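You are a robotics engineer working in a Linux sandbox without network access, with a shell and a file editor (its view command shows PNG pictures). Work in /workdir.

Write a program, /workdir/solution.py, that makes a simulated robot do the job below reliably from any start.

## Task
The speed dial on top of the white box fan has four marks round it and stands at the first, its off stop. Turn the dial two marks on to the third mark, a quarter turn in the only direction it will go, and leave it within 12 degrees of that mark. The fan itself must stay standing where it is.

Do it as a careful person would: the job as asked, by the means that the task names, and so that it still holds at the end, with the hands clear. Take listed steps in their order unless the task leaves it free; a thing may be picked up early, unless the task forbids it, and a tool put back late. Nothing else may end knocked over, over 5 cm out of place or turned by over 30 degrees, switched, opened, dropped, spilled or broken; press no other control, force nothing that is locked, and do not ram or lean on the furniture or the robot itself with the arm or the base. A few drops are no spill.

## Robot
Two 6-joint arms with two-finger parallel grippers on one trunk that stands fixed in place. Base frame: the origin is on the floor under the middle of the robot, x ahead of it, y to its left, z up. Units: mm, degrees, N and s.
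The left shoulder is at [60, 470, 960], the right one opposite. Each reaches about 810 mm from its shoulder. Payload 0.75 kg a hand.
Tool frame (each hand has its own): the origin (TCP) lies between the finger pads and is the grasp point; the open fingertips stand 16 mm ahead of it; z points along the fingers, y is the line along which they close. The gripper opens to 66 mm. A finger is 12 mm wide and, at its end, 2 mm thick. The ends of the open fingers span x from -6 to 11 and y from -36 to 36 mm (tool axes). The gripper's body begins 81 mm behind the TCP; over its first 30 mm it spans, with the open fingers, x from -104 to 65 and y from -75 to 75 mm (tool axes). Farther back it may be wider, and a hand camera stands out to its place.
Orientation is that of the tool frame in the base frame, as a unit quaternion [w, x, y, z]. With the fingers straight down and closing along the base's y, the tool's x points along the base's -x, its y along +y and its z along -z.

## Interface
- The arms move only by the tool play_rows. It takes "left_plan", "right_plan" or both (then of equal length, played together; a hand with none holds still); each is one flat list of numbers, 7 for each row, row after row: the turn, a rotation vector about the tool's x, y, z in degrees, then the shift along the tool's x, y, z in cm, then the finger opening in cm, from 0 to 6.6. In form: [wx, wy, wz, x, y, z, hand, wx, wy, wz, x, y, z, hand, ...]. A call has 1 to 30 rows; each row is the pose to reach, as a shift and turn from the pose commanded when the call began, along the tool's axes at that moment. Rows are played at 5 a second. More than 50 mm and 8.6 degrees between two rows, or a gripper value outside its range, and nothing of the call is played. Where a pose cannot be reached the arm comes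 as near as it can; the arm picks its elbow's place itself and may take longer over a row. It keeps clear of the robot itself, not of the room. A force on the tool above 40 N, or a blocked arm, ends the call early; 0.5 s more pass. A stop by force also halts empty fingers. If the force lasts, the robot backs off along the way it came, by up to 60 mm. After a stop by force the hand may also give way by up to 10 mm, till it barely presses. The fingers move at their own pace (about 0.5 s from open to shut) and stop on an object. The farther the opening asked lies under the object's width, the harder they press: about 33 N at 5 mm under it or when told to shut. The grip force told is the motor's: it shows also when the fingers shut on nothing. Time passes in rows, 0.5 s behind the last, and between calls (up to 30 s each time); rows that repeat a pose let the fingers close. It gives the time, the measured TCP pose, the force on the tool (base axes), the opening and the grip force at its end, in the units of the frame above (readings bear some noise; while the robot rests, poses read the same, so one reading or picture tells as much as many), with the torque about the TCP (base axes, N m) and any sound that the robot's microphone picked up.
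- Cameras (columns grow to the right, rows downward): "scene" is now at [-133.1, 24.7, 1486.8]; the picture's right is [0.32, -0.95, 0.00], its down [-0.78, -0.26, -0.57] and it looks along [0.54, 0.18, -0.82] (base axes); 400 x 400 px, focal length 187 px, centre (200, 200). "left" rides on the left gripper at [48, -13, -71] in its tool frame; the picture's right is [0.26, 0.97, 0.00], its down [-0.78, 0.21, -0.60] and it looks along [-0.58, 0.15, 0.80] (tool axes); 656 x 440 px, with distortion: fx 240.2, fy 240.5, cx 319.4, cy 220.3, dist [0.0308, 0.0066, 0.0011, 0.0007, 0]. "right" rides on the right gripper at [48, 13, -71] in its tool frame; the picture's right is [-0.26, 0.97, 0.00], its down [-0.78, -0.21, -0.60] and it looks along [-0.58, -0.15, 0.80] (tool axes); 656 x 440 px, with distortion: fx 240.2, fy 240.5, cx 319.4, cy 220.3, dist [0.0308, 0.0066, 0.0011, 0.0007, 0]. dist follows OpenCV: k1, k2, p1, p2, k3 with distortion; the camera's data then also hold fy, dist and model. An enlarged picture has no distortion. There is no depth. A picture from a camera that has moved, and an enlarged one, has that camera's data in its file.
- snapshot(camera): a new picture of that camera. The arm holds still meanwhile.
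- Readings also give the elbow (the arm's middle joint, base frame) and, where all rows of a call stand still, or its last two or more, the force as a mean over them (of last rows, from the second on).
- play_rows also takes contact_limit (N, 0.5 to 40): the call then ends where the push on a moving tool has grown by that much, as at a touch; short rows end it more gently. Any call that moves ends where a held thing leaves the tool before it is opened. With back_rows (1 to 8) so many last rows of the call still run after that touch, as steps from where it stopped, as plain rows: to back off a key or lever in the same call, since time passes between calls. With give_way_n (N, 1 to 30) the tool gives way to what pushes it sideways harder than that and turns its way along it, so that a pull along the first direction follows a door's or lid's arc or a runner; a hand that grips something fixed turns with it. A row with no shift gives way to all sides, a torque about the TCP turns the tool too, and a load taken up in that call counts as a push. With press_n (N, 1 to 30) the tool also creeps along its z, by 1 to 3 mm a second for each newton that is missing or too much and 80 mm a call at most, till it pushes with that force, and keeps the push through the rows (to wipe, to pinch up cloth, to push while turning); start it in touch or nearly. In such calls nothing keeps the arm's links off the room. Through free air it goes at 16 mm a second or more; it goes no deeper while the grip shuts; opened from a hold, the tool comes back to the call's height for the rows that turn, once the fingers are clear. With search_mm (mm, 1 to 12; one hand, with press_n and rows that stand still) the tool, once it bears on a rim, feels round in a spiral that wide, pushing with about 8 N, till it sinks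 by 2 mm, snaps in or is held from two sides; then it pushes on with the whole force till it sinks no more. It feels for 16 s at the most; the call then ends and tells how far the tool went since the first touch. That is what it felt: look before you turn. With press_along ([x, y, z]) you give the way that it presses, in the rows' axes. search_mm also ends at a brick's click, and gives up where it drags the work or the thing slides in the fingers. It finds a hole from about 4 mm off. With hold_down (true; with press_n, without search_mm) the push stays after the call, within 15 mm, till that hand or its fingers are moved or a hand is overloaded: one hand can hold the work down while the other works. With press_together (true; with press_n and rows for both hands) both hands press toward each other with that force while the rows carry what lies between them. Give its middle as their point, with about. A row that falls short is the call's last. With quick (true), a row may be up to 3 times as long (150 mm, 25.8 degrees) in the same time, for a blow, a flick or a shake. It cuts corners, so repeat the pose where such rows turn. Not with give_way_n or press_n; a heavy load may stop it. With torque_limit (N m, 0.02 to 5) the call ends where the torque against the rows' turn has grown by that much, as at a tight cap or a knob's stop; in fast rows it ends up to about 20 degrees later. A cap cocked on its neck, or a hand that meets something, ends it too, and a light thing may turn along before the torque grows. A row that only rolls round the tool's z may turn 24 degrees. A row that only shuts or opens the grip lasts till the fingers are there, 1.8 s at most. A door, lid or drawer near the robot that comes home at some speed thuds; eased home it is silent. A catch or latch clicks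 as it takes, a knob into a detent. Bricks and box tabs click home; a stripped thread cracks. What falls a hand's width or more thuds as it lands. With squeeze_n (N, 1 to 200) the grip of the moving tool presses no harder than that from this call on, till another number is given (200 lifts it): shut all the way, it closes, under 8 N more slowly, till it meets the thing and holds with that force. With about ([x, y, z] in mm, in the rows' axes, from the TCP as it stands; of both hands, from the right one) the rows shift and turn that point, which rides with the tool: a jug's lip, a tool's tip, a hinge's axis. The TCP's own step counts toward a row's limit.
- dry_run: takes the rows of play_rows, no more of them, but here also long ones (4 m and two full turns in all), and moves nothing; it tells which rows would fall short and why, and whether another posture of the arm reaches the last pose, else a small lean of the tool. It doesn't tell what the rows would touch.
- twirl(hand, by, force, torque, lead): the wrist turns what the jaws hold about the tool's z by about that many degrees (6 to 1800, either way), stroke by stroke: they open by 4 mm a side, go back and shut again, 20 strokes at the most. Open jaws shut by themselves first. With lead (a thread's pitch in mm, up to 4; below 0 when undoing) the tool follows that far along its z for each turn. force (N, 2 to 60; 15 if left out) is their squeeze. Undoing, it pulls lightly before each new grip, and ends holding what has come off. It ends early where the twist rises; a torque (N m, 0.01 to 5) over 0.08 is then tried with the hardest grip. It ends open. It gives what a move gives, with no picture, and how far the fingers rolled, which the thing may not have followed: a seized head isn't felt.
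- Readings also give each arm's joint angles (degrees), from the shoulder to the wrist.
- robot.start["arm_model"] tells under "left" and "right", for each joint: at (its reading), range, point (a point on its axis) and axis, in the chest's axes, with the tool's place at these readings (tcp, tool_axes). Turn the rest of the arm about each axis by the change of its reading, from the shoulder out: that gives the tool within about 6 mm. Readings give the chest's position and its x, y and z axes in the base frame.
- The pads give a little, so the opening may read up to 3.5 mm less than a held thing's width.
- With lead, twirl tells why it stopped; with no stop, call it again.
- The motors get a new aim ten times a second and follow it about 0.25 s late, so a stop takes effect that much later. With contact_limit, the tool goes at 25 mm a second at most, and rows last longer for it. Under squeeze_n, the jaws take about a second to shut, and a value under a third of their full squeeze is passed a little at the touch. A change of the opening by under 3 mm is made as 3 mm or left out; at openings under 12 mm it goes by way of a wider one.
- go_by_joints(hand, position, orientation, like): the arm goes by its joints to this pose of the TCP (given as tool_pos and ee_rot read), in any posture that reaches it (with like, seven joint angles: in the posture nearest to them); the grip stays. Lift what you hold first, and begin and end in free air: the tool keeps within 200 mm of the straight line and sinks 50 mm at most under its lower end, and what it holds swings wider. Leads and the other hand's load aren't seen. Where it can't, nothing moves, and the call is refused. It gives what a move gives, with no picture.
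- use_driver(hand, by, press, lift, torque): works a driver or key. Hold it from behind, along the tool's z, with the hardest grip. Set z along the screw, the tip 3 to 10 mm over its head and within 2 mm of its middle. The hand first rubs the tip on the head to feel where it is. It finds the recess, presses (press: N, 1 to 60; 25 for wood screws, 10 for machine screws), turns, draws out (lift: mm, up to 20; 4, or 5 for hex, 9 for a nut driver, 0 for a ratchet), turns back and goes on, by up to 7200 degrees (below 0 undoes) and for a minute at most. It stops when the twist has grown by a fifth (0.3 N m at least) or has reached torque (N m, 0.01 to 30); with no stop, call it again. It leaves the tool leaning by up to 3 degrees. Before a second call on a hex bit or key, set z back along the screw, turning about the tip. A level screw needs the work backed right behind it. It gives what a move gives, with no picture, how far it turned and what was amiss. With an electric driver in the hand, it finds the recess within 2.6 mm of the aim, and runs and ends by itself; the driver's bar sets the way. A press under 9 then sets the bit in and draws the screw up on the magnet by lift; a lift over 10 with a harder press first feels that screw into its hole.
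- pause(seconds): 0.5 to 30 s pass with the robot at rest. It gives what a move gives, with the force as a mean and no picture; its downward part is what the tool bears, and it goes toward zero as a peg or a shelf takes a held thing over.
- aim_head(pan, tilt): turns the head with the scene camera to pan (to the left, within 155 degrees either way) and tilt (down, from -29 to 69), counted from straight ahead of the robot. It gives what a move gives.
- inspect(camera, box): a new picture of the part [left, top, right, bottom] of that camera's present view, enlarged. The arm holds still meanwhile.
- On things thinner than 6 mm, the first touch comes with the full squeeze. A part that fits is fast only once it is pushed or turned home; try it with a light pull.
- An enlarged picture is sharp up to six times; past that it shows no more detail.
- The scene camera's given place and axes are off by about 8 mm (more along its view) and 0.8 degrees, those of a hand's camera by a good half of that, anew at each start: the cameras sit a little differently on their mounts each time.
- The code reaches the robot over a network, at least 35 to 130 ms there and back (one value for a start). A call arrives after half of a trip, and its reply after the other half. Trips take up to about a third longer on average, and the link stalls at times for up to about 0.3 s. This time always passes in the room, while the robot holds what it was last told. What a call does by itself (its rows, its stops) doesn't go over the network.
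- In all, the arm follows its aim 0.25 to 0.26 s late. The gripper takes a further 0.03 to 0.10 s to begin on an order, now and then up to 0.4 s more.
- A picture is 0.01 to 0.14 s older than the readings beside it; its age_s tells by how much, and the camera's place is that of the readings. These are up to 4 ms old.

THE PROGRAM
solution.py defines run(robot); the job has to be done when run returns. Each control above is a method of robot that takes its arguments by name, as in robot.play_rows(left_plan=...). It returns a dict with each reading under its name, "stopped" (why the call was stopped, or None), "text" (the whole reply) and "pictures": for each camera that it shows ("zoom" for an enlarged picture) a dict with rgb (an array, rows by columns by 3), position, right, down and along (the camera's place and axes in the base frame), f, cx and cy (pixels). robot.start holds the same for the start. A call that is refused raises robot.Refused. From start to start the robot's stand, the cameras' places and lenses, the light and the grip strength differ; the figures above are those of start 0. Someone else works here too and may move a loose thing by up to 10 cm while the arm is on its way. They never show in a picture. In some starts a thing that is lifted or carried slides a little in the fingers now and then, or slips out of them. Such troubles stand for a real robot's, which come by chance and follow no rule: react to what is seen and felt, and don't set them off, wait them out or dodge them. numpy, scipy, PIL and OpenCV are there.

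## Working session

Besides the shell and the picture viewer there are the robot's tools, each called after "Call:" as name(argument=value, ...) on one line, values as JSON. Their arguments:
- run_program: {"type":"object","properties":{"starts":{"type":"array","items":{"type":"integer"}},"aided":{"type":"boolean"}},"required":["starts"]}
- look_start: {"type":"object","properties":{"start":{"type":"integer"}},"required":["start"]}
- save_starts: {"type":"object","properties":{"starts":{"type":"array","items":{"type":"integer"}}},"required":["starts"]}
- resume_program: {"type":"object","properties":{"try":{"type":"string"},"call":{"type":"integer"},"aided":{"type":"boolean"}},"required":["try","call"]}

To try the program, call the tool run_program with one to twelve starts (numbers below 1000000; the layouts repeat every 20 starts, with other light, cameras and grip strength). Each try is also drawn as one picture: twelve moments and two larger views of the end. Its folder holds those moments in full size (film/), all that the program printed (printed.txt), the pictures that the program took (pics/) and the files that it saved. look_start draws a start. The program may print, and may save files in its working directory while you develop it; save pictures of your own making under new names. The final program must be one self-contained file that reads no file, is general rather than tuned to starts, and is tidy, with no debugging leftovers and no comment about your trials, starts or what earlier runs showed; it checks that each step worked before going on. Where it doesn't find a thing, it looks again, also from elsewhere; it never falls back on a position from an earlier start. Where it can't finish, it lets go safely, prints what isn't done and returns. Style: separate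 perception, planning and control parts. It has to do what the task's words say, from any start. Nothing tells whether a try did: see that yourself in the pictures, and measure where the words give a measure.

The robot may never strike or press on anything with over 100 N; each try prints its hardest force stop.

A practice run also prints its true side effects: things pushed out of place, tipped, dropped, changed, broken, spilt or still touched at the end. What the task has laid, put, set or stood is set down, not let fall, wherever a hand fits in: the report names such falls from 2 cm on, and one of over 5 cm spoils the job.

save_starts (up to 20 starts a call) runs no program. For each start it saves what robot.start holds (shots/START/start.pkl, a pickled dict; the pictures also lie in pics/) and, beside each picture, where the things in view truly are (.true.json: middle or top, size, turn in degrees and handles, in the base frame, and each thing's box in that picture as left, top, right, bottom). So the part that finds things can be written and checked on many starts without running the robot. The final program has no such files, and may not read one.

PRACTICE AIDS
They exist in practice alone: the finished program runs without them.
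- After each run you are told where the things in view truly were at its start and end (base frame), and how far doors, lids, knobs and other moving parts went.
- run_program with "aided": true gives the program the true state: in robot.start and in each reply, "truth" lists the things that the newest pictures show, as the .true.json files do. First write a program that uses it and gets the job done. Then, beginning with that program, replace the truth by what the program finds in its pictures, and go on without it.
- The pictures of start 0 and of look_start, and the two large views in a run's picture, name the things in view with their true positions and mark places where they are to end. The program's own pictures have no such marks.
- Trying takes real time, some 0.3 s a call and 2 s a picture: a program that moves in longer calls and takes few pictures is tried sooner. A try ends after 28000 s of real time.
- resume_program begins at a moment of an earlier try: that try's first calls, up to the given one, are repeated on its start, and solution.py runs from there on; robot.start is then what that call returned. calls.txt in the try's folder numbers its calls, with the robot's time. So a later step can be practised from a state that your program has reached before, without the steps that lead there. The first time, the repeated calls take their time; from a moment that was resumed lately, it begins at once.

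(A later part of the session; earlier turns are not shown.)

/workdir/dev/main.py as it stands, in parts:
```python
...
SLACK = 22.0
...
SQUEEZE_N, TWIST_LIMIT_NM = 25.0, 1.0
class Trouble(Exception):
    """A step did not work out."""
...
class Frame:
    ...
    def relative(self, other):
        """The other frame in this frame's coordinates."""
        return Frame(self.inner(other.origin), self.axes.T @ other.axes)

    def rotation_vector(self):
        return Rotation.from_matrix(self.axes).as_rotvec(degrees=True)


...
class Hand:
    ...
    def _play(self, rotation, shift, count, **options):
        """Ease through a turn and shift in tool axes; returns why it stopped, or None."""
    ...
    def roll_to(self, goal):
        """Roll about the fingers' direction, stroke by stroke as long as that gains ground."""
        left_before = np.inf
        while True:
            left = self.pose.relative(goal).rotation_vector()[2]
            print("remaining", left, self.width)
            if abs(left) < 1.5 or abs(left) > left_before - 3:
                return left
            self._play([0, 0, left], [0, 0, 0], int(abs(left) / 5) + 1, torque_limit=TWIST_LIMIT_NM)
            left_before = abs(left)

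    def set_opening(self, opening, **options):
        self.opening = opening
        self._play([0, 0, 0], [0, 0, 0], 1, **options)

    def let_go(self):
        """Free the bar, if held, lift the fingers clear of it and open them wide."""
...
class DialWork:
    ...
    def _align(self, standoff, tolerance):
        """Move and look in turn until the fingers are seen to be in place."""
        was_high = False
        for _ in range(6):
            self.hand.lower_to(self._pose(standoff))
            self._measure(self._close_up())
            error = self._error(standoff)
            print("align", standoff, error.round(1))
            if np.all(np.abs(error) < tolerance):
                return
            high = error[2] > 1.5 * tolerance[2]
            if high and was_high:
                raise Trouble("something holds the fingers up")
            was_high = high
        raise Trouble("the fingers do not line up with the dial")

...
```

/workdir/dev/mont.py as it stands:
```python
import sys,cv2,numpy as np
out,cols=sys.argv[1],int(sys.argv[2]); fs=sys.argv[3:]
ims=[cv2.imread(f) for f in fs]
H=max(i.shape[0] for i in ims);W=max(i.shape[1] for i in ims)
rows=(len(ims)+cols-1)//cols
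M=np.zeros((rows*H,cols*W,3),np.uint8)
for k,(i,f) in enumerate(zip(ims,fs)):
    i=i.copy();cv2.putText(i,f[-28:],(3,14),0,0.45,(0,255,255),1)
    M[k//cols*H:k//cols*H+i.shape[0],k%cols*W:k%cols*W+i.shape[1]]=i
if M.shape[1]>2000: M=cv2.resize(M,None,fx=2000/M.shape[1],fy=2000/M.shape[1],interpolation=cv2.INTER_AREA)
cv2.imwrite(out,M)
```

View /workdir/runs/014_start103/film.png

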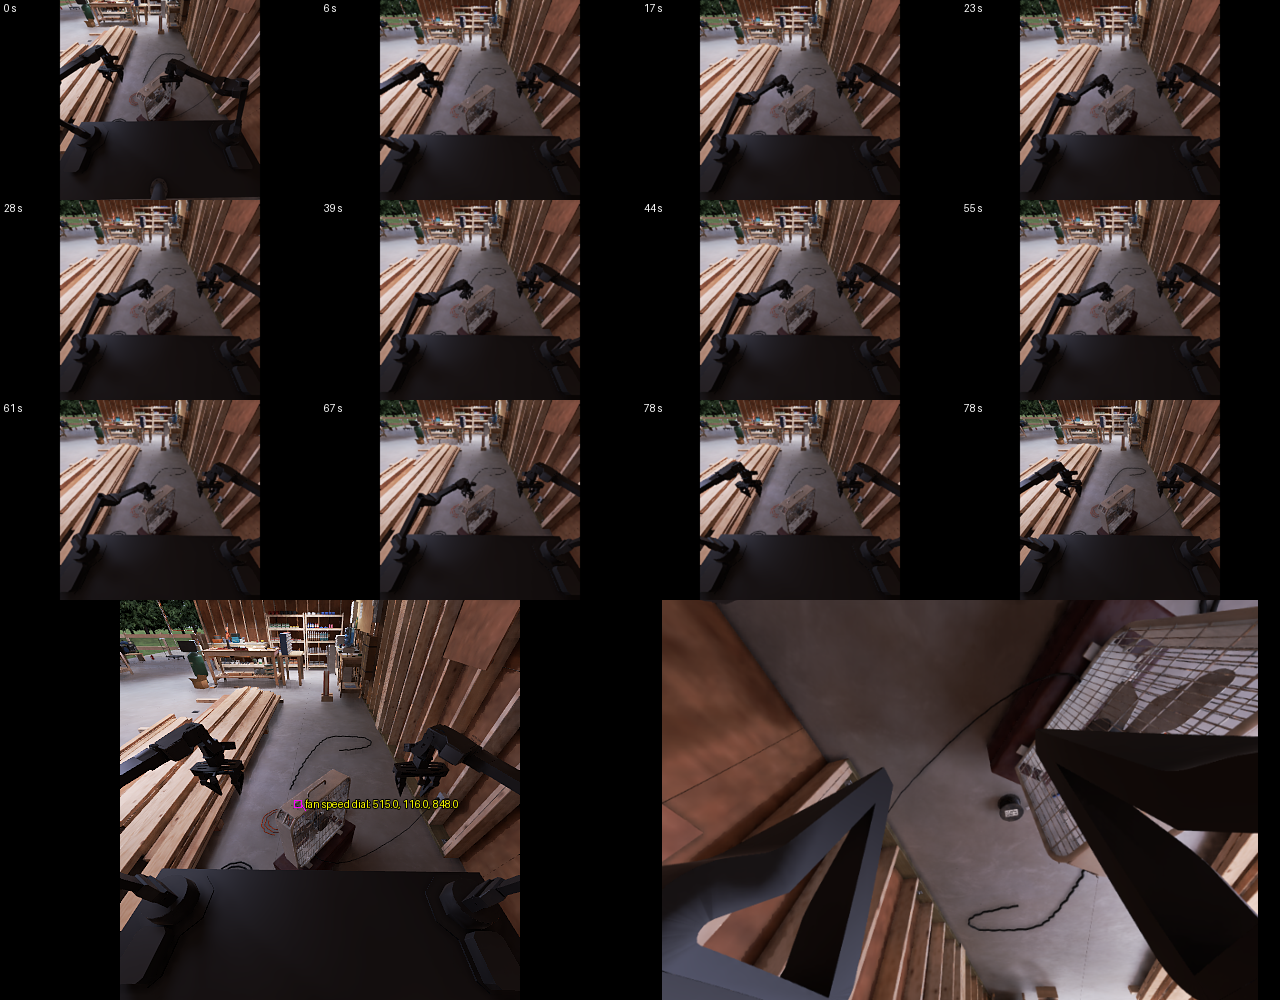

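```bash
cd /workdir; python3 - <<'EOF'
p='dev/main.py'
s=open(p).read()
def rep(a,b):
    global s
    assert s.count(a)==1,(s.count(a),a)
    s=s.replace(a,b)
rep('''        """Move and look in turn until the fingers are seen to be in place."""
        was_high = False
''','''        """Move and look in turn until the fingers are seen to be in place.

        More lowering asked for in vain than the slack explains means that they rest on something.
        """
        in_vain = 0.0
''')
rep('''            print("align", standoff, error.round(1))
''','')
rep('''            high = error[2] > 1.5 * tolerance[2]
            if high and was_high:
                raise Trouble("something holds the fingers up")
            was_high = high
''','''            in_vain = max(in_vain + error[2], 0.0)
            if in_vain > SLACK + standoff:
                raise Trouble("something holds the fingers up")
''')
rep('''            print("remaining", left, self.width)
''','')
rep('''        self.opening = opening
        self._play([0, 0, 0], [0, 0, 0], 1, **options)
''','''        self.opening = opening
        if all(self._play([0, 0, 0], [0, 0, 0], 1, **options) for _ in range(3)):
            raise Trouble(f"the {self.side} fingers keep being stopped")
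''')
open(p,'w').write(s)
EOF
sed -n 270,680p dev/main.py; awk 'length>110{print FILENAME": "FNR": "length}' dev/main.py; python3 -m pyflakes dev/main.py 2>&1 | head
```

```text
    points, normals = np.array(points), np.array(normals)
    pixel_size = view.pixel_size(points.mean(axis=0))
    shift = np.zeros(3)
    for across, deep, step in ((14, 6, 1.0), (5, 5, 0.35), (5, 5, 0.12)):
        gap = max(1.2 * step, 0.5) / pixel_size
        light = np.log(ndimage.gaussian_filter(view.grey, gap / 2) + 15)
        grid = np.array(list(product(*(range(-n, n + 1) for n in (across, across, deep)))))
        shifts = shift + (grid * [step, step, 3 * step]) @ view.camera.axes.T
        pixels = view.project(points - shifts[:, None])
        sides = [ndimage.map_coordinates(light, (pixels + way * gap * normals).T[::-1],
                                         order=1, mode="nearest") for way in (1, -1)]
        contrast = np.abs(sides[0] - sides[1])
        best = np.tanh(contrast / 0.2).sum(axis=0).argmax()
        shift = shifts[best]
    on_edge = [np.mean(finger > 0.08) for finger in np.split(contrast[:, best], 2)]
    return shift if min(on_edge) > 0.7 else None


# ------------------------------------------------------------------ planning

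class Reach:
    """Which tool poses one arm can take without stretching out."""

    def __init__(self, start, side):
        model = start["arm_model"][side]
        chest = Frame(np.array(start["chest position"]), np.array(start["chest axes"]).T)
        self.shoulder, elbow, wrist = chest.outer(model["point"])[[1, 3, 5]]
        self.radius = REACH_SHARE * (np.linalg.norm(elbow - self.shoulder) + np.linalg.norm(wrist - elbow))
        self.length = np.linalg.norm(chest.outer(model["tcp"]) - wrist) + FINGERTIP_AHEAD

    def lean(self, dial, standoff):
        """The least lean of the tool that serves from the standoff down to the grip."""
        to_shoulder = self.shoulder - dial.outer([0, 0, BAR_TOP / 2])
        distance = np.linalg.norm(to_shoulder)
        back = self.length + np.array([0, standoff])
        cosine = np.max((distance ** 2 + back ** 2 - self.radius ** 2) / (2 * distance * back))
        allowed = np.degrees(np.arccos(np.clip(cosine, -1, 1)))
        return max(angle_between(dial.axes[:, 2], to_shoulder) - allowed, 0.0)

    def tool_axis(self, dial, standoff):
        """The fingers' direction: as nearly down the dial's axis as the arm allows."""
        lean, up = self.lean(dial, standoff), dial.axes[:, 2]
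        if lean > MAX_LEAN:
            raise Trouble("the dial is too far away for a sound grip")
        return -turn(lean * unit(np.cross(up, self.shoulder - dial.origin))) @ up

    def facing(self, dial):
        """Of the two ways round to take the bar, the one with more wrist roll to spare."""
        halfway = bar_frame(dial, GOAL_ANGLE / 2).axes[:, 1]
        return 1 if halfway[:2] @ (self.shoulder - dial.origin)[:2] > 0 else -1

    def standby(self):
        """A pose in front of the shoulder, fingers down, out of the head's way."""
        place = self.shoulder + [270, -170 * np.sign(self.shoulder[1]), 140]
        return Frame(place, np.diag([-1.0, 1.0, -1.0]))


def grip_pose(dial, angle, tool_axis, facing, standoff=0.0):
    """The tool pose that straddles the bar at a dial angle, or a standoff back from it.

    The tool's axis crosses the dial's midway up the gripped part of the bar, so a
    leaning hand can drive the dial like a universal joint, by rolling alone.
    """
    closing = unit(np.cross(tool_axis, facing * bar_frame(dial, angle).axes[:, 1]))
    axes = np.column_stack([np.cross(closing, tool_axis), closing, tool_axis])
    lean = np.radians(angle_between(-tool_axis, dial.axes[:, 2]))
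    tips = BASE_TOP + BASE_CLEARANCE + (STRADDLE / 2 + FINGERTIP_THICKNESS) * np.sin(lean)
    crossing = (tips - BAR_WIDTH / 2 * np.sin(lean) + BAR_TOP) / 2
    back = FINGERTIP_AHEAD - (crossing - tips) / np.cos(lean) + standoff
    return Frame(dial.outer([0, 0, crossing]) - back * tool_axis, axes)


def choose_hand(hands, dial, attempt):
    """The hand whose fingers and camera look straightest down on the dial; on a retry, the next."""
    def slant(hand):
        tool_axis = hand.reach.tool_axis(dial, HOVER)
        camera = grip_pose(dial, 0, tool_axis, hand.reach.facing(dial)).outer(hand.mount.origin)
        return sum(angle_between(way, dial.axes[:, 2]) for way in (-tool_axis, camera - dial.origin))

    able = sorted((hand for hand in hands if hand.reach.lean(dial, HOVER) <= MAX_LEAN), key=slant)
    if not able:
        raise Trouble("the dial is out of both hands' reach")
    return able[attempt % len(able)]


# ------------------------------------------------------------------- control

class Hand:
    """One arm with its gripper and camera."""

    def __init__(self, robot, side):
        self.robot, self.side = robot, side
        self.reach = Reach(robot.start, side)
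        self._note(robot.start)
        self.opening = WIDE_OPEN
        self.lens = robot.start["pictures"][side]
        self.mount = self.pose.relative(camera_frame(self.lens))
        self.shift = np.zeros(3)

    def _note(self, reply):
        w, x, y, z = reply[f"{self.side}_ee_rot"]
        self.pose = Frame(np.array(reply[f"{self.side}_tool_pos"], float),
                          Rotation.from_quat([x, y, z, w]).as_matrix())
        self.width = reply[f"{self.side}_gripper_width"]

    def _play(self, rotation, shift, count, **options):
        """Ease through a turn and shift in tool axes; returns why it stopped, or None."""
        shares = (1 - np.cos(np.linspace(0, np.pi, count + 1)[1:])) / 2
        rows = [[*share * np.asarray(rotation), *share * np.asarray(shift) / 10, self.opening / 10]
                for share in [*shares, 1, 1]]
        reply = self.robot.play_rows(**{f"{self.side}_plan": np.ravel(rows).tolist()}, **options)
        self._note(reply)
        return reply["stopped"]

    def _travel(self, start, goal, pace):
        way = start.relative(goal)
        rotation = way.rotation_vector()
        count = max(np.linalg.norm(way.origin) / pace, np.linalg.norm(rotation) / 5, 2)
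        return self._play(rotation, way.origin, min(int(np.ceil(count)), 28))

    def move(self, goal, pace=25.0):
        """Go straight to a pose, by about pace mm a row.

        Joint friction alone can set off the force stop, so a stop is given two more goes.
        """
        if all(self._travel(self.pose, goal, pace) for _ in range(3)):
            raise Trouble(f"the {self.side} arm keeps being stopped")
        if np.linalg.norm(goal.origin - self.pose.origin) > 2 * SLACK:
            raise Trouble(f"the {self.side} arm fell short of its goal")

    def lower_to(self, goal):
        """Come slowly down on a pose, so that the shoulder always ends at one side of its slack."""
        above = goal.raised(2 * SLACK)
        self.move(above, pace=10.0)
        self._travel(above, goal, pace=4.0)

    def rise(self, height):
        """Go straight up until the readings show at least this much height gained."""
        top = self.pose.origin[2] + height
        for _ in range(4):
            self._travel(self.pose, self.pose.raised(top - self.pose.origin[2] + 1.5 * SLACK), pace=8.0)
            if self.pose.origin[2] > top:
                return
        raise Trouble(f"the {self.side} hand does not come up")

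    def roll_to(self, goal):
        """Roll about the fingers' direction, stroke by stroke as long as that gains ground."""
        left_before = np.inf
        while True:
            left = self.pose.relative(goal).rotation_vector()[2]
            if abs(left) < 1.5 or abs(left) > left_before - 3:
                return left
            self._play([0, 0, left], [0, 0, 0], int(abs(left) / 5) + 1, torque_limit=TWIST_LIMIT_NM)
            left_before = abs(left)

    def set_opening(self, opening, **options):
        self.opening = opening
        if all(self._play([0, 0, 0], [0, 0, 0], 1, **options) for _ in range(3)):
            raise Trouble(f"the {self.side} fingers keep being stopped")

    def let_go(self):
        """Free the bar, if held, lift the fingers clear of it and open them wide."""
        if self.opening < STRADDLE:
            self.set_opening(STRADDLE)
        if self.opening < WIDE_OPEN:
            self.rise(ABOVE_BAR)
            self.set_opening(WIDE_OPEN)

    def park(self):
        self.let_go()
        self.move(self.reach.standby())

    def picture(self, points=None):
        """The whole picture, or an enlargement that holds these points (tool coordinates)."""
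        if points is None:
            return self.robot.snapshot(camera=self.side)["pictures"][self.side]
        pixels = View(self.lens, self.mount).project(points - self.shift)
        size = np.array(self.lens["rgb"].shape[1::-1])
        corners = np.clip([pixels.min(axis=0) - 30, pixels.max(axis=0) + 30], 0, size)
        box = corners.astype(int).ravel().tolist()
        return self.robot.inspect(camera=self.side, box=box)["pictures"]["zoom"]

    def view(self, picture):
        """The picture with the camera where the fingertips show it to be."""
        camera = camera_frame(picture)
        axes = camera.axes @ self.mount.axes.T
        self.pose = Frame(camera.origin - axes @ self.mount.origin, axes)
        return View(picture, Frame(camera.origin + axes @ self.shift, camera.axes))


def search_with_head(robot):
    """Sweep the space before the robot with enlarged pictures; the dial's pose or None."""
    lens = robot.start["pictures"]["scene"]
    half = lens["f"] * np.tan(np.radians(12.5))
    box = [round(lens[axis] + way * half) for way in (-1, 1) for axis in ("cx", "cy")]
    for tilt, pan in product((45, 30, 60), (0, 20, -20, 40, -40)):
        robot.aim_head(pan=pan, tilt=tilt)
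        picture = robot.inspect(camera="scene", box=box)["pictures"]["zoom"]
        view = View(picture, camera_frame(picture))
        dial = find_dial(view, view.camera.outer([0, 0, 900]), 280, tilt_doubt=0.5)
        if dial is not None:
            return dial
    return None


def search_with_hand(hand):
    """Look about with a hand's camera from its standby place; the dial's pose or None."""
    inward = np.sign(hand.reach.shoulder[1])
    beyond_fingers = np.array(list(product((-150, -450), (-150, 150), (260,))))
    for roll in (45, 20, 70, -5):
        hand.move(hand.reach.standby().moved(rotation=[0, 0, inward * roll]))
        view = hand.view(hand.picture(beyond_fingers))
        dial = find_dial(view, hand.pose.outer(beyond_fingers.mean(axis=0)), 280, tilt_doubt=2.0)
        if dial is not None:
            return dial
    hand.park()
    return None


def locate_dial(robot, hands):
    for hand in hands:
        hand.park()
    dial = search_with_head(robot) or search_with_hand(hands[0]) or search_with_hand(hands[1])
    if dial is None:
        raise Trouble("the dial was not found")
    return dial


class DialWork:
    """One hand at the dial, steered by its own camera."""

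    def __init__(self, hand, dial):
        self.hand, self.dial = hand, dial
        self.angle = 0.0
        self.facing = hand.reach.facing(dial)
        self.tool_axis = -dial.axes[:, 2]

    def _pose(self, standoff, angle=None):
        angle = self.angle if angle is None else angle
        return grip_pose(self.dial, angle, self.tool_axis, self.facing, standoff)

    def _error(self, standoff):
        """How far the hand is off its pose at this standoff: across the bar, along it, above it."""
        offset = self.hand.pose.origin - self._pose(standoff).origin
        return offset @ bar_frame(self.dial, self.angle).axes

    def _close_up(self):
        points = [self.hand.pose.inner(self.dial.outer(MARKS)), *finger_outlines(self.hand.opening)]
        return self.hand.picture(np.vstack(points))

    def _measure(self, picture):
        """Renew the dial's pose; near the grip the fingers may hide two numerals."""
        view = self.hand.view(picture)
        dial = find_dial(view, self.dial.origin, 70, tilt_doubt=4.0) or fit_dial(view, self.dial, 2, 1.0)
        if dial is None:
            raise Trouble("the hand's camera lost the dial")
        self.dial = dial
        return view

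    def _hover_poses(self):
        """A pose to look from, then others in case that view does not serve."""
        for roll, extra in ((0, 0), (25, -10), (-25, 0), (50, -10)):
            yield self._pose(HOVER + extra, self.angle + roll)

    def survey(self):
        """Find the dial anew from well above it, or else from above the places round it."""
        reach = self.hand.reach
        for x, y in ((0, 0), (0, 80), (80, 0), (0, -80), (-80, 0)):
            guess = self.dial.moved([x, y, 0])
            if reach.lean(guess, SURVEY) > MAX_LEAN:
                continue
            self.hand.move(grip_pose(guess, 0, reach.tool_axis(guess, SURVEY), self.facing, SURVEY))
            dial = find_dial(self.hand.view(self.hand.picture()), guess.origin, 180, tilt_doubt=4.0)
            if dial is not None:
                self.dial, self.tool_axis = dial, reach.tool_axis(dial, HOVER)
                return
        raise Trouble("the hand's camera does not find the dial within reach")

    def calibrate(self):
        """Find the camera's true place from the fingertips, in two views that agree."""
        found = []
        for pose in self._hover_poses():
            self.hand.lower_to(pose)
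            picture = self._close_up()
            shift = camera_shift(View(picture, self.hand.mount), self.hand.width)
            if shift is None:
                continue
            agreeing = [other for other in found if np.linalg.norm(other - shift) < SHIFT_TOLERANCE]
            if agreeing:
                self.hand.shift = np.mean([shift, *agreeing], axis=0)
                self._measure(picture)
                self.tool_axis = self.hand.reach.tool_axis(self.dial, HOVER)
                return
            found.append(shift)
        raise Trouble("the hand's camera does not make out the fingertips")

    def read_angle(self):
        """Read the bar's angle against the numerals, with the fingers wide open above it."""
        for pose in self._hover_poses():
            self.hand.lower_to(pose)
            view = self._measure(self._close_up())
            angle = bar_angle(view, self.dial)
            between_fingers = abs(self._error(HOVER)[0]) < WIDE_OPEN / 4
            if angle is not None and between_fingers:
                self.angle = angle
                return
        raise Trouble("the dial's angle cannot be read")

    def _align(self, standoff, tolerance):
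        """Move and look in turn until the fingers are seen to be in place.

        More lowering asked for in vain than the slack explains means that they rest on something.
        """
        in_vain = 0.0
        for _ in range(6):
            self.hand.lower_to(self._pose(standoff))
            self._measure(self._close_up())
            error = self._error(standoff)
            if np.all(np.abs(error) < tolerance):
                return
            in_vain = max(in_vain + error[2], 0.0)
            if in_vain > SLACK + standoff:
                raise Trouble("something holds the fingers up")
        raise Trouble("the fingers do not line up with the dial")

    def take_bar(self):
        """Lower the half-open fingers over the bar, checking by sight, and close them."""
        self.hand.set_opening(STRADDLE)
        self._align(ABOVE_BAR, tolerance=(3.0, 3.0, 6.0))
        self._align(0.0, tolerance=(2.0, 2.0, 3.0))
        self.hand.set_opening(0.0, squeeze_n=SQUEEZE_N)
        if not BAR_WIDTH - 5 < self.hand.width < BAR_WIDTH + 8:
            raise Trouble(f"the fingers closed to {self.hand.width:.0f} mm, not on the dial's bar")

    def turn_to(self, angle):
        """Turn the held bar to a dial angle, as far as the wrist's readings can tell."""
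        roll = self._pose(0).relative(self._pose(0, angle)).rotation_vector()
        self.angle = angle - self.hand.roll_to(self.hand.pose.moved(rotation=roll))


def set_dial(robot, hands, attempt):
    """Find the dial and turn it until it is seen at the goal; returns its angle."""
    dial = locate_dial(robot, hands)
    hand = choose_hand(hands, dial, attempt)
    work = DialWork(hand, dial)
    work.survey()
    work.calibrate()
    work.read_angle()
    for _ in range(3):
        if abs(work.angle - GOAL_ANGLE) <= AIM_TOLERANCE:
            break
        print(f"The dial stands at {work.angle:.0f} degrees; turning it with the {hand.side} hand.")
        work.take_bar()
        place = work.dial.origin
        work.turn_to(GOAL_ANGLE)
        hand.let_go()
        work.read_angle()
        drift = np.linalg.norm(work.dial.origin - place)
        if drift > DRIFT_TOLERANCE:
            print(f"Warning: the fan has shifted by about {drift:.0f} mm.")
    if abs(work.angle - GOAL_ANGLE) > TASK_TOLERANCE:
        raise Trouble(f"the dial stays at {work.angle:.0f} degrees")
    return work.angle


def withdraw(robot, hands):
    for hand in hands:
        try:
            hand.park()
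        except (Trouble, robot.Refused) as trouble:
            print(f"The {hand.side} hand is not back in its place: {trouble}.")


def run(robot):
    hands = [Hand(robot, side) for side in ("left", "right")]
    for attempt in range(3):
        try:
            angle = set_dial(robot, hands, attempt)
            print(f"Done: the dial stands at {angle:.0f} degrees, at the third mark.")
            return
        except (Trouble, robot.Refused) as trouble:
            print(f"Backing off: {trouble}.")
        finally:
            withdraw(robot, hands)
    print("Not done: the dial was not seen to stand at the third mark.")
python3.13: No module named pyflakes
```

```bash
cd /workdir; python3 - <<'EOF'
p='dev/main.py'
s=open(p).read()
a=s.index('        left_before = np.inf'); b=s.index('    def set_opening')
s=s[:a]+'''        before = np.inf
        while True:
            rest = self.pose.relative(goal).rotation_vector()[2]
            if abs(rest) < 1.5 or abs(rest) > before - 3:
                return rest
            self._play([0, 0, rest], [0, 0, 0], int(abs(rest) / 5) + 1, torque_limit=TWIST_LIMIT_NM)
            before = abs(rest)

'''+s[b:]
s=s.replace('''"""Roll about the fingers' direction, stroke by stroke as long as that gains ground."""''','''"""Roll about the fingers' direction as long as that gains ground; returns what is lacking."""''')
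open(p,'w').write(s)
EOF
cp dev/main.py solution.py; python3 -c "import solution"; grep -n "print(\|open(" solution.py; grep -n -i "start [0-9]\|trial\|truth" solution.py; md5sum solution.py
```

```text
621:        print(f"The dial stands at {work.angle:.0f} degrees; turning it with the {hand.side} hand.")
629:            print(f"Warning: the fan has shifted by about {drift:.0f} mm.")
640:            print(f"The {hand.side} hand is not back in its place: {trouble}.")
648:            print(f"Done: the dial stands at {angle:.0f} degrees, at the third mark.")
651:            print(f"Backing off: {trouble}.")
654:    print("Not done: the dial was not seen to stand at the third mark.")
29c1774030bf8429d2b71db2e5d35b70  solution.py
```

Call:
run_program(starts=[208,209,210,211,212,213,214,215,216,217,218,219])

```text
start 208: the program ran to its end; ended at 65 s after 35 calls; force stops 0; side effects: none; picture: runs/015_start208/film.png
truly, at the start (base frame, mm): fan speed dial middle [565.0, 66.0, 848.0], turned to 0.0 degrees (shut 0.0, open 135.0)
truly, at the end (base frame, mm): fan speed dial middle [565.0, 66.0, 848.0], turned to 89.8 degrees (shut 0.0, open 135.0)
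truly, parts that move: fan speed dial turns from 0 (shut) to 135 (open) degrees: 0 at the start, 0 to 89.8 on the way, 89.8 at the end; fan rotor turns from 0 (shut) to 360 (open) degrees: 0 at the start, 0 to 61006.7 on the way, 61006.7 at the end
The dial stands at 0 degrees; turning it with the left hand.
Done: the dial stands at 90 degrees, at the third mark.

start 209: the program ran to its end; ended at 64 s after 35 calls; force stops 0; side effects: none; picture: runs/015_start209/film.png
truly, at the start (base frame, mm): fan speed dial middle [515.0, 116.0, 848.0], turned to 0.0 degrees (shut 0.0, open 135.0)
truly, at the end (base frame, mm): fan speed dial middle [515.0, 116.0, 848.0], turned to 89.7 degrees (shut 0.0, open 135.0)
truly, parts that move: fan speed dial turns from 0 (shut) to 135 (open) degrees: 0 at the start, 0 to 89.7 on the way, 89.7 at the end; fan rotor turns from 0 (shut) to 360 (open) degrees: 0 at the start, 0 to 61153.2 on the way, 61153.2 at the end
The dial stands at 1 degrees; turning it with the left hand.
Done: the dial stands at 90 degrees, at the third mark.

start 210: the program ran to its end; ended at 68 s after 35 calls; force stops 0; side effects: none; picture: runs/015_start210/film.png
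truly, at the start (base frame, mm): fan speed dial middle [515.0, 16.0, 848.0], turned to 0.0 degrees (shut 0.0, open 135.0)
truly, at the end (base frame, mm): fan speed dial middle [515.0, 16.0, 848.0], turned to 89.4 degrees (shut 0.0, open 135.0)
truly, parts that move: fan speed dial turns from 0 (shut) to 135 (open) degrees: 0 at the start, 0 to 89.4 on the way, 89.4 at the end; fan rotor turns from 0 (shut) to 360 (open) degrees: 0 at the start, 0 to 64366.5 on the way, 64366.5 at the end
The dial stands at 1 degrees; turning it with the left hand.
Done: the dial stands at 89 degrees, at the third mark.

start 211: the program ran to its end; ended at 66 s after 35 calls; force stops 0; side effects: none; picture: runs/015_start211/film.png
truly, at the start (base frame, mm): fan speed dial middle [565.0, 66.0, 848.0], turned to 0.0 degrees (shut 0.0, open 135.0)
truly, at the end (base frame, mm): fan speed dial middle [565.0, 66.0, 848.0], turned to 89.5 degrees (shut 0.0, open 135.0)
truly, parts that move: fan speed dial turns from 0 (shut) to 135 (open) degrees: 0 at the start, 0 to 89.5 on the way, 89.5 at the end; fan rotor turns from 0 (shut) to 360 (open) degrees: 0 at the start, 0 to 62354.5 on the way, 62354.5 at the end
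The dial stands at 0 degrees; turning it with the left hand.
Done: the dial stands at 90 degrees, at the third mark.

start 212: the program ran to its end; ended at 69 s after 38 calls; force stops 0; side effects: none; picture: runs/015_start212/film.png
truly, at the start (base frame, mm): fan speed dial middle [515.0, 116.0, 848.0], turned to 0.0 degrees (shut 0.0, open 135.0)
truly, at the end (base frame, mm): fan speed dial middle [515.0, 116.0, 848.0], turned to 89.4 degrees (shut 0.0, open 135.0)
truly, parts that move: fan speed dial turns from 0 (shut) to 135 (open) degrees: 0 at the start, 0 to 89.4 on the way, 89.4 at the end; fan rotor turns from 0 (shut) to 360 (open) degrees: 0 at the start, 0 to 61953.2 on the way, 61953.2 at the end
The dial stands at 0 degrees; turning it with the left hand.
Done: the dial stands at 90 degrees, at the third mark.

start 213: the program ran to its end; ended at 67 s after 35 calls; force stops 0; side effects: none; picture: runs/015_start213/film.png
truly, at the start (base frame, mm): fan speed dial middle [515.0, 16.0, 848.0], turned to 0.0 degrees (shut 0.0, open 135.0)
truly, at the end (base frame, mm): fan speed dial middle [515.0, 16.0, 848.0], turned to 89.7 degrees (shut 0.0, open 135.0)
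truly, parts that move: fan speed dial turns from 0 (shut) to 135 (open) degrees: 0 at the start, 0 to 89.7 on the way, 89.7 at the end; fan rotor turns from 0 (shut) to 360 (open) degrees: 0 at the start, 0 to 67040.9 on the way, 67040.9 at the end
The dial stands at 1 degrees; turning it with the left hand.
Done: the dial stands at 90 degrees, at the third mark.

start 214: the program ran to its end; ended at 66 s after 35 calls; force stops 0; side effects: none; picture: runs/015_start214/film.png
truly, at the start (base frame, mm): fan speed dial middle [565.0, 66.0, 848.0], turned to 0.0 degrees (shut 0.0, open 135.0)
truly, at the end (base frame, mm): fan speed dial middle [565.0, 66.0, 848.0], turned to 89.7 degrees (shut 0.0, open 135.0)
truly, parts that move: fan speed dial turns from 0 (shut) to 135 (open) degrees: 0 at the start, 0 to 89.7 on the way, 89.7 at the end; fan rotor turns from 0 (shut) to 360 (open) degrees: 0 at the start, 0 to 62677.1 on the way, 62677.1 at the end
The dial stands at 0 degrees; turning it with the left hand.
Done: the dial stands at 90 degrees, at the third mark.

start 215: the program ran to its end; ended at 70 s after 38 calls; force stops 0; side effects: none; picture: runs/015_start215/film.png
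truly, at the start (base frame, mm): fan speed dial middle [515.0, 116.0, 848.0], turned to 0.0 degrees (shut 0.0, open 135.0)
truly, at the end (base frame, mm): fan speed dial middle [515.0, 116.0, 848.0], turned to 89.7 degrees (shut 0.0, open 135.0)
truly, parts that move: fan speed dial turns from 0 (shut) to 135 (open) degrees: 0 at the start, 0 to 89.7 on the way, 89.7 at the end; fan rotor turns from 0 (shut) to 360 (open) degrees: 0 at the start, 0 to 63487.8 on the way, 63487.8 at the end
The dial stands at 0 degrees; turning it with the left hand.
Done: the dial stands at 90 degrees, at the third mark.

start 216: the program ran to its end; ended at 65 s after 35 calls; force stops 0; side effects: none; picture: runs/015_start216/film.png
truly, at the start (base frame, mm): fan speed dial middle [515.0, 16.0, 848.0], turned to 0.0 degrees (shut 0.0, open 135.0)
truly, at the end (base frame, mm): fan speed dial middle [515.0, 17.0, 848.0], turned to 89.8 degrees (shut 0.0, open 135.0)
truly, parts that move: fan speed dial turns from 0 (shut) to 135 (open) degrees: 0 at the start, 0 to 89.8 on the way, 89.8 at the end; fan rotor turns from 0 (shut) to 360 (open) degrees: 0 at the start, 0 to 61397.3 on the way, 61397.3 at the end
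The dial stands at 1 degrees; turning it with the left hand.
Done: the dial stands at 90 degrees, at the third mark.

start 217: the program ran to its end; ended at 64 s after 35 calls; force stops 0; side effects: none; picture: runs/015_start217/film.png
truly, at the start (base frame, mm): 
truly, at the end (base frame, mm): fan speed dial middle [565.0, 66.0, 848.0], turned to 89.6 degrees (shut 0.0, open 135.0)
truly, parts that move: fan speed dial turns from 0 (shut) to 135 (open) degrees: 0 at the start, 0 to 89.6 on the way, 89.6 at the end; fan rotor turns from 0 (shut) to 360 (open) degrees: 0 at the start, 0 to 60098.2 on the way, 60098.2 at the end
The dial stands at 0 degrees; turning it with the left hand.
Done: the dial stands at 90 degrees, at the third mark.

start 218: the program ran to its end; ended at 68 s after 35 calls; force stops 0; side effects: none; picture: runs/015_start218/film.png
truly, at the start (base frame, mm): fan speed dial middle [515.0, 16.0, 848.0], turned to 0.0 degrees (shut 0.0, open 135.0)
truly, at the end (base frame, mm): fan speed dial middle [515.0, 16.0, 848.0], turned to 90.2 degrees (shut 0.0, open 135.0)
truly, parts that move: fan speed dial turns from 0 (shut) to 135 (open) degrees: 0 at the start, 0 to 90.4 on the way, 90.2 at the end; fan rotor turns from 0 (shut) to 360 (open) degrees: 0 at the start, 0 to 70995 on the way, 70995 at the end
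The dial stands at 1 degrees; turning it with the left hand.
Done: the dial stands at 90 degrees, at the third mark.

start 219: the program ran to its end; ended at 67 s after 35 calls; force stops 0; side effects: none; picture: runs/015_start219/film.png
truly, at the start (base frame, mm): fan speed dial middle [565.0, 66.0, 848.0], turned to 0.0 degrees (shut 0.0, open 135.0)
truly, at the end (base frame, mm): fan speed dial middle [565.0, 66.0, 848.0], turned to 89.6 degrees (shut 0.0, open 135.0)
truly, parts that move: fan speed dial turns from 0 (shut) to 135 (open) degrees: 0 at the start, 0 to 89.6 on the way, 89.6 at the end; fan rotor turns from 0 (shut) to 360 (open) degrees: 0 at the start, 0 to 70869.2 on the way, 70869.2 at the end
The dial stands at 0 degrees; turning it with the left hand.
Done: the dial stands at 90 degrees, at the third mark.
```

```bash
cd /workdir; fs=""; for d in runs/015_start*; do f=$(ls $d/pics/*.png | tail -1); fs="$fs $f"; done; echo $fs; python3 dev/mont.py /workdir/dev/end015.png 4 $fs
```

```text
runs/015_start208/pics/042_zoom.png runs/015_start209/pics/042_zoom.png runs/015_start210/pics/044_zoom.png runs/015_start211/pics/043_zoom.png runs/015_start212/pics/047_zoom.png runs/015_start213/pics/043_zoom.png runs/015_start214/pics/043_zoom.png runs/015_start215/pics/047_zoom.png runs/015_start216/pics/042_zoom.png runs/015_start217/pics/042_zoom.png runs/015_start218/pics/044_zoom.png runs/015_start219/pics/042_zoom.png
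```

View /workdir/dev/end015.png

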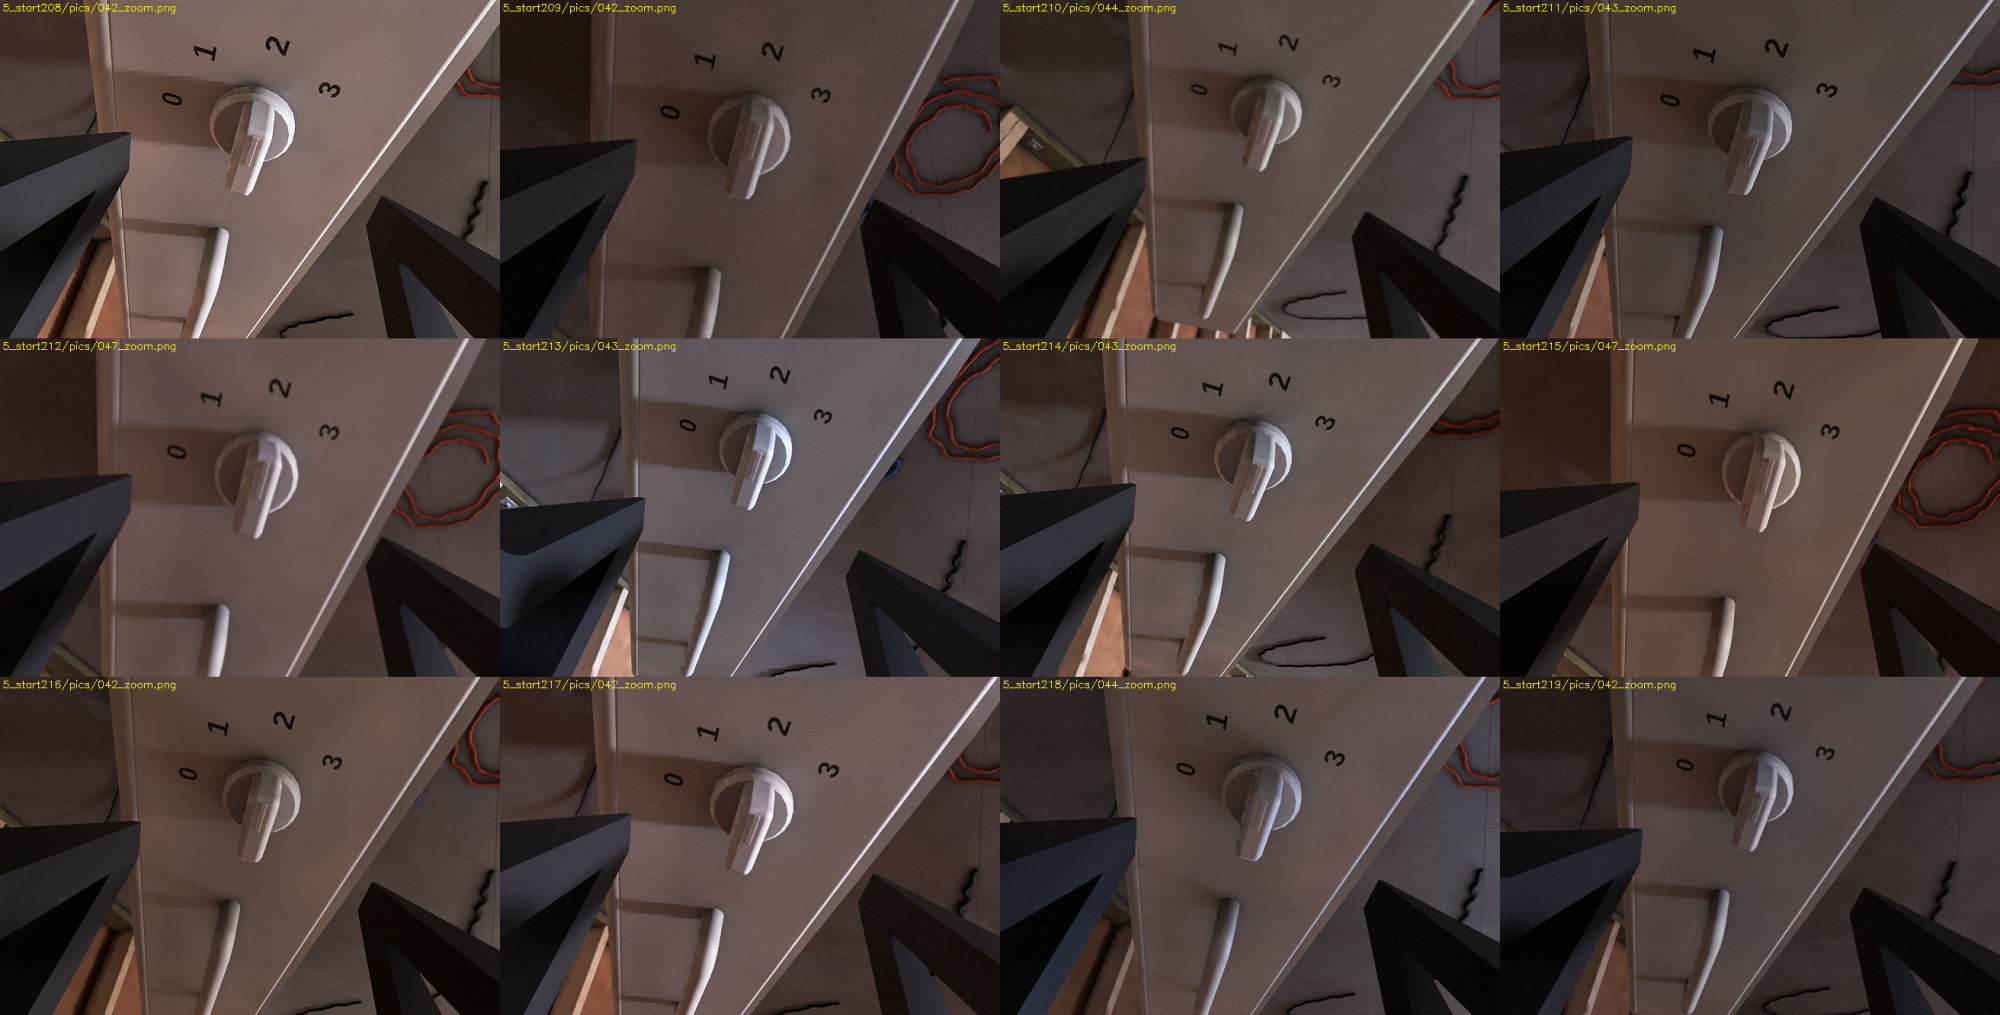

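Call:
run_program(starts=[3020,4121,5242,6363,7484,8505,9626,10747,21868,32989,43010,54131])

```text
start 3020: the program ran to its end; ended at 67 s after 35 calls; force stops 0; side effects: none; picture: runs/016_start3020/film.png
truly, at the start (base frame, mm): fan speed dial middle [515.0, 116.0, 848.0], turned to 0.0 degrees (shut 0.0, open 135.0)
truly, at the end (base frame, mm): fan speed dial middle [515.0, 116.0, 848.0], turned to 89.8 degrees (shut 0.0, open 135.0)
truly, parts that move: fan speed dial turns from 0 (shut) to 135 (open) degrees: 0 at the start, 0 to 89.8 on the way, 89.8 at the end; fan rotor turns from 0 (shut) to 360 (open) degrees: 0 at the start, 0 to 64922.7 on the way, 64922.7 at the end
The dial stands at 0 degrees; turning it with the left hand.
Done: the dial stands at 90 degrees, at the third mark.

start 4121: the program ran to its end; ended at 66 s after 35 calls; force stops 0; side effects: none; picture: runs/016_start4121/film.png
truly, at the start (base frame, mm): fan speed dial middle [515.0, 16.0, 848.0], turned to 0.0 degrees (shut 0.0, open 135.0)
truly, at the end (base frame, mm): fan speed dial middle [515.0, 16.0, 848.0], turned to 89.6 degrees (shut 0.0, open 135.0)
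truly, parts that move: fan speed dial turns from 0 (shut) to 135 (open) degrees: 0 at the start, 0 to 89.6 on the way, 89.6 at the end; fan rotor turns from 0 (shut) to 360 (open) degrees: 0 at the start, 0 to 62706.7 on the way, 62706.7 at the end
The dial stands at 1 degrees; turning it with the left hand.
Done: the dial stands at 90 degrees, at the third mark.

start 5242: the program ran to its end; ended at 68 s after 35 calls; force stops 0; side effects: none; picture: runs/016_start5242/film.png
truly, at the start (base frame, mm): fan speed dial middle [565.0, 66.0, 848.0], turned to 0.0 degrees (shut 0.0, open 135.0)
truly, at the end (base frame, mm): fan speed dial middle [565.0, 66.0, 848.0], turned to 89.7 degrees (shut 0.0, open 135.0)
truly, parts that move: fan speed dial turns from 0 (shut) to 135 (open) degrees: 0 at the start, 0 to 89.7 on the way, 89.7 at the end; fan rotor turns from 0 (shut) to 360 (open) degrees: 0 at the start, 0 to 68415.9 on the way, 68415.9 at the end
The dial stands at 1 degrees; turning it with the left hand.
Done: the dial stands at 90 degrees, at the third mark.

start 6363: the program ran to its end; ended at 64 s after 35 calls; force stops 0; side effects: none; picture: runs/016_start6363/film.png
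truly, at the start (base frame, mm): fan speed dial middle [515.0, 116.0, 848.0], turned to 0.0 degrees (shut 0.0, open 135.0)
truly, at the end (base frame, mm): fan speed dial middle [515.0, 116.0, 848.0], turned to 89.6 degrees (shut 0.0, open 135.0)
truly, parts that move: fan speed dial turns from 0 (shut) to 135 (open) degrees: 0 at the start, 0 to 89.6 on the way, 89.6 at the end; fan rotor turns from 0 (shut) to 360 (open) degrees: 0 at the start, 0 to 61758 on the way, 61758 at the end
The dial stands at 0 degrees; turning it with the left hand.
Done: the dial stands at 90 degrees, at the third mark.

start 7484: the program ran to its end; ended at 64 s after 35 calls; force stops 0; side effects: none; picture: runs/016_start7484/film.png
truly, at the start (base frame, mm): 
truly, at the end (base frame, mm): fan speed dial middle [515.0, 16.0, 848.0], turned to 89.8 degrees (shut 0.0, open 135.0)
truly, parts that move: fan speed dial turns from 0 (shut) to 135 (open) degrees: 0 at the start, 0 to 89.8 on the way, 89.8 at the end; fan rotor turns from 0 (shut) to 360 (open) degrees: 0 at the start, 0 to 60724.5 on the way, 60724.5 at the end
The dial stands at 0 degrees; turning it with the left hand.
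Done: the dial stands at 90 degrees, at the third mark.

start 8505: the program ran to its end; ended at 67 s after 35 calls; force stops 0; side effects: none; picture: runs/016_start8505/film.png
truly, at the start (base frame, mm): fan speed dial middle [565.0, 66.0, 848.0], turned to 0.0 degrees (shut 0.0, open 135.0)
truly, at the end (base frame, mm): fan speed dial middle [565.0, 66.0, 848.0], turned to 89.6 degrees (shut 0.0, open 135.0)
truly, parts that move: fan speed dial turns from 0 (shut) to 135 (open) degrees: 0 at the start, 0 to 89.6 on the way, 89.6 at the end; fan rotor turns from 0 (shut) to 360 (open) degrees: 0 at the start, 0 to 63799.9 on the way, 63799.9 at the end
The dial stands at 0 degrees; turning it with the left hand.
Done: the dial stands at 90 degrees, at the third mark.

start 9626: the program ran to its end; ended at 60 s after 32 calls; force stops 0; side effects: none; picture: runs/016_start9626/film.png
truly, at the start (base frame, mm): 
truly, at the end (base frame, mm): fan speed dial middle [515.0, 116.0, 848.0], turned to 89.4 degrees (shut 0.0, open 135.0)
truly, parts that move: fan speed dial turns from 0 (shut) to 135 (open) degrees: 0 at the start, 0 to 89.4 on the way, 89.4 at the end; fan rotor turns from 0 (shut) to 360 (open) degrees: 0 at the start, 0 to 64092.8 on the way, 64092.8 at the end
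The dial stands at 0 degrees; turning it with the left hand.
Done: the dial stands at 89 degrees, at the third mark.

start 10747: the program ran to its end; ended at 73 s after 38 calls; force stops 0; side effects: none; picture: runs/016_start10747/film.png
truly, at the start (base frame, mm): fan speed dial middle [515.0, 16.0, 848.0], turned to 0.0 degrees (shut 0.0, open 135.0)
truly, at the end (base frame, mm): fan speed dial middle [515.0, 16.0, 848.0], turned to 90.0 degrees (shut 0.0, open 135.0)
truly, parts that move: fan speed dial turns from 0 (shut) to 135 (open) degrees: 0 at the start, 0 to 90.1 on the way, 90 at the end; fan rotor turns from 0 (shut) to 360 (open) degrees: 0 at the start, 0 to 63789.3 on the way, 63789.3 at the end
The dial stands at 0 degrees; turning it with the left hand.
Done: the dial stands at 90 degrees, at the third mark.

start 21868: the program ran to its end; ended at 66 s after 35 calls; force stops 0; side effects: none; picture: runs/016_start21868/film.png
truly, at the start (base frame, mm): fan speed dial middle [565.0, 66.0, 848.0], turned to 0.0 degrees (shut 0.0, open 135.0)
truly, at the end (base frame, mm): fan speed dial middle [565.0, 66.0, 848.0], turned to 89.9 degrees (shut 0.0, open 135.0)
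truly, parts that move: fan speed dial turns from 0 (shut) to 135 (open) degrees: 0 at the start, 0 to 89.9 on the way, 89.9 at the end; fan rotor turns from 0 (shut) to 360 (open) degrees: 0 at the start, 0 to 62099.7 on the way, 62099.7 at the end
The dial stands at 0 degrees; turning it with the left hand.
Done: the dial stands at 90 degrees, at the third mark.

start 32989: the program ran to its end; ended at 64 s after 35 calls; force stops 0; side effects: none; picture: runs/016_start32989/film.png
truly, at the start (base frame, mm): fan speed dial middle [515.0, 116.0, 848.0], turned to 0.0 degrees (shut 0.0, open 135.0)
truly, at the end (base frame, mm): fan speed dial middle [515.0, 116.0, 848.0], turned to 89.9 degrees (shut 0.0, open 135.0)
truly, parts that move: fan speed dial turns from 0 (shut) to 135 (open) degrees: 0 at the start, 0 to 89.9 on the way, 89.9 at the end; fan rotor turns from 0 (shut) to 360 (open) degrees: 0 at the start, 0 to 62831.9 on the way, 62831.9 at the end
The dial stands at 0 degrees; turning it with the left hand.
Done: the dial stands at 90 degrees, at the third mark.

start 43010: the program ran to its end; ended at 66 s after 35 calls; force stops 0; side effects: none; picture: runs/016_start43010/film.png
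truly, at the start (base frame, mm): fan speed dial middle [515.0, 16.0, 848.0], turned to 0.0 degrees (shut 0.0, open 135.0)
truly, at the end (base frame, mm): fan speed dial middle [515.0, 16.0, 848.0], turned to 88.2 degrees (shut 0.0, open 135.0)
truly, parts that move: fan speed dial turns from 0 (shut) to 135 (open) degrees: 0 at the start, 0 to 89.2 on the way, 88.2 at the end; fan rotor turns from 0 (shut) to 360 (open) degrees: 0 at the start, 0 to 63203.5 on the way, 63203.5 at the end
The dial stands at 1 degrees; turning it with the left hand.
Done: the dial stands at 88 degrees, at the third mark.

start 54131: the program ran to its end; ended at 66 s after 35 calls; force stops 0; side effects: none; picture: runs/016_start54131/film.png
truly, at the start (base frame, mm): fan speed dial middle [565.0, 67.0, 848.0], turned to 0.0 degrees (shut 0.0, open 135.0)
truly, at the end (base frame, mm): fan speed dial middle [565.0, 66.0, 848.0], turned to 89.6 degrees (shut 0.0, open 135.0)
truly, parts that move: fan speed dial turns from 0 (shut) to 135 (open) degrees: 0 at the start, 0 to 89.6 on the way, 89.6 at the end; fan rotor turns from 0 (shut) to 360 (open) degrees: 0 at the start, 0 to 62373.6 on the way, 62373.6 at the end
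The dial stands at 1 degrees; turning it with the left hand.
Done: the dial stands at 90 degrees, at the third mark.
```

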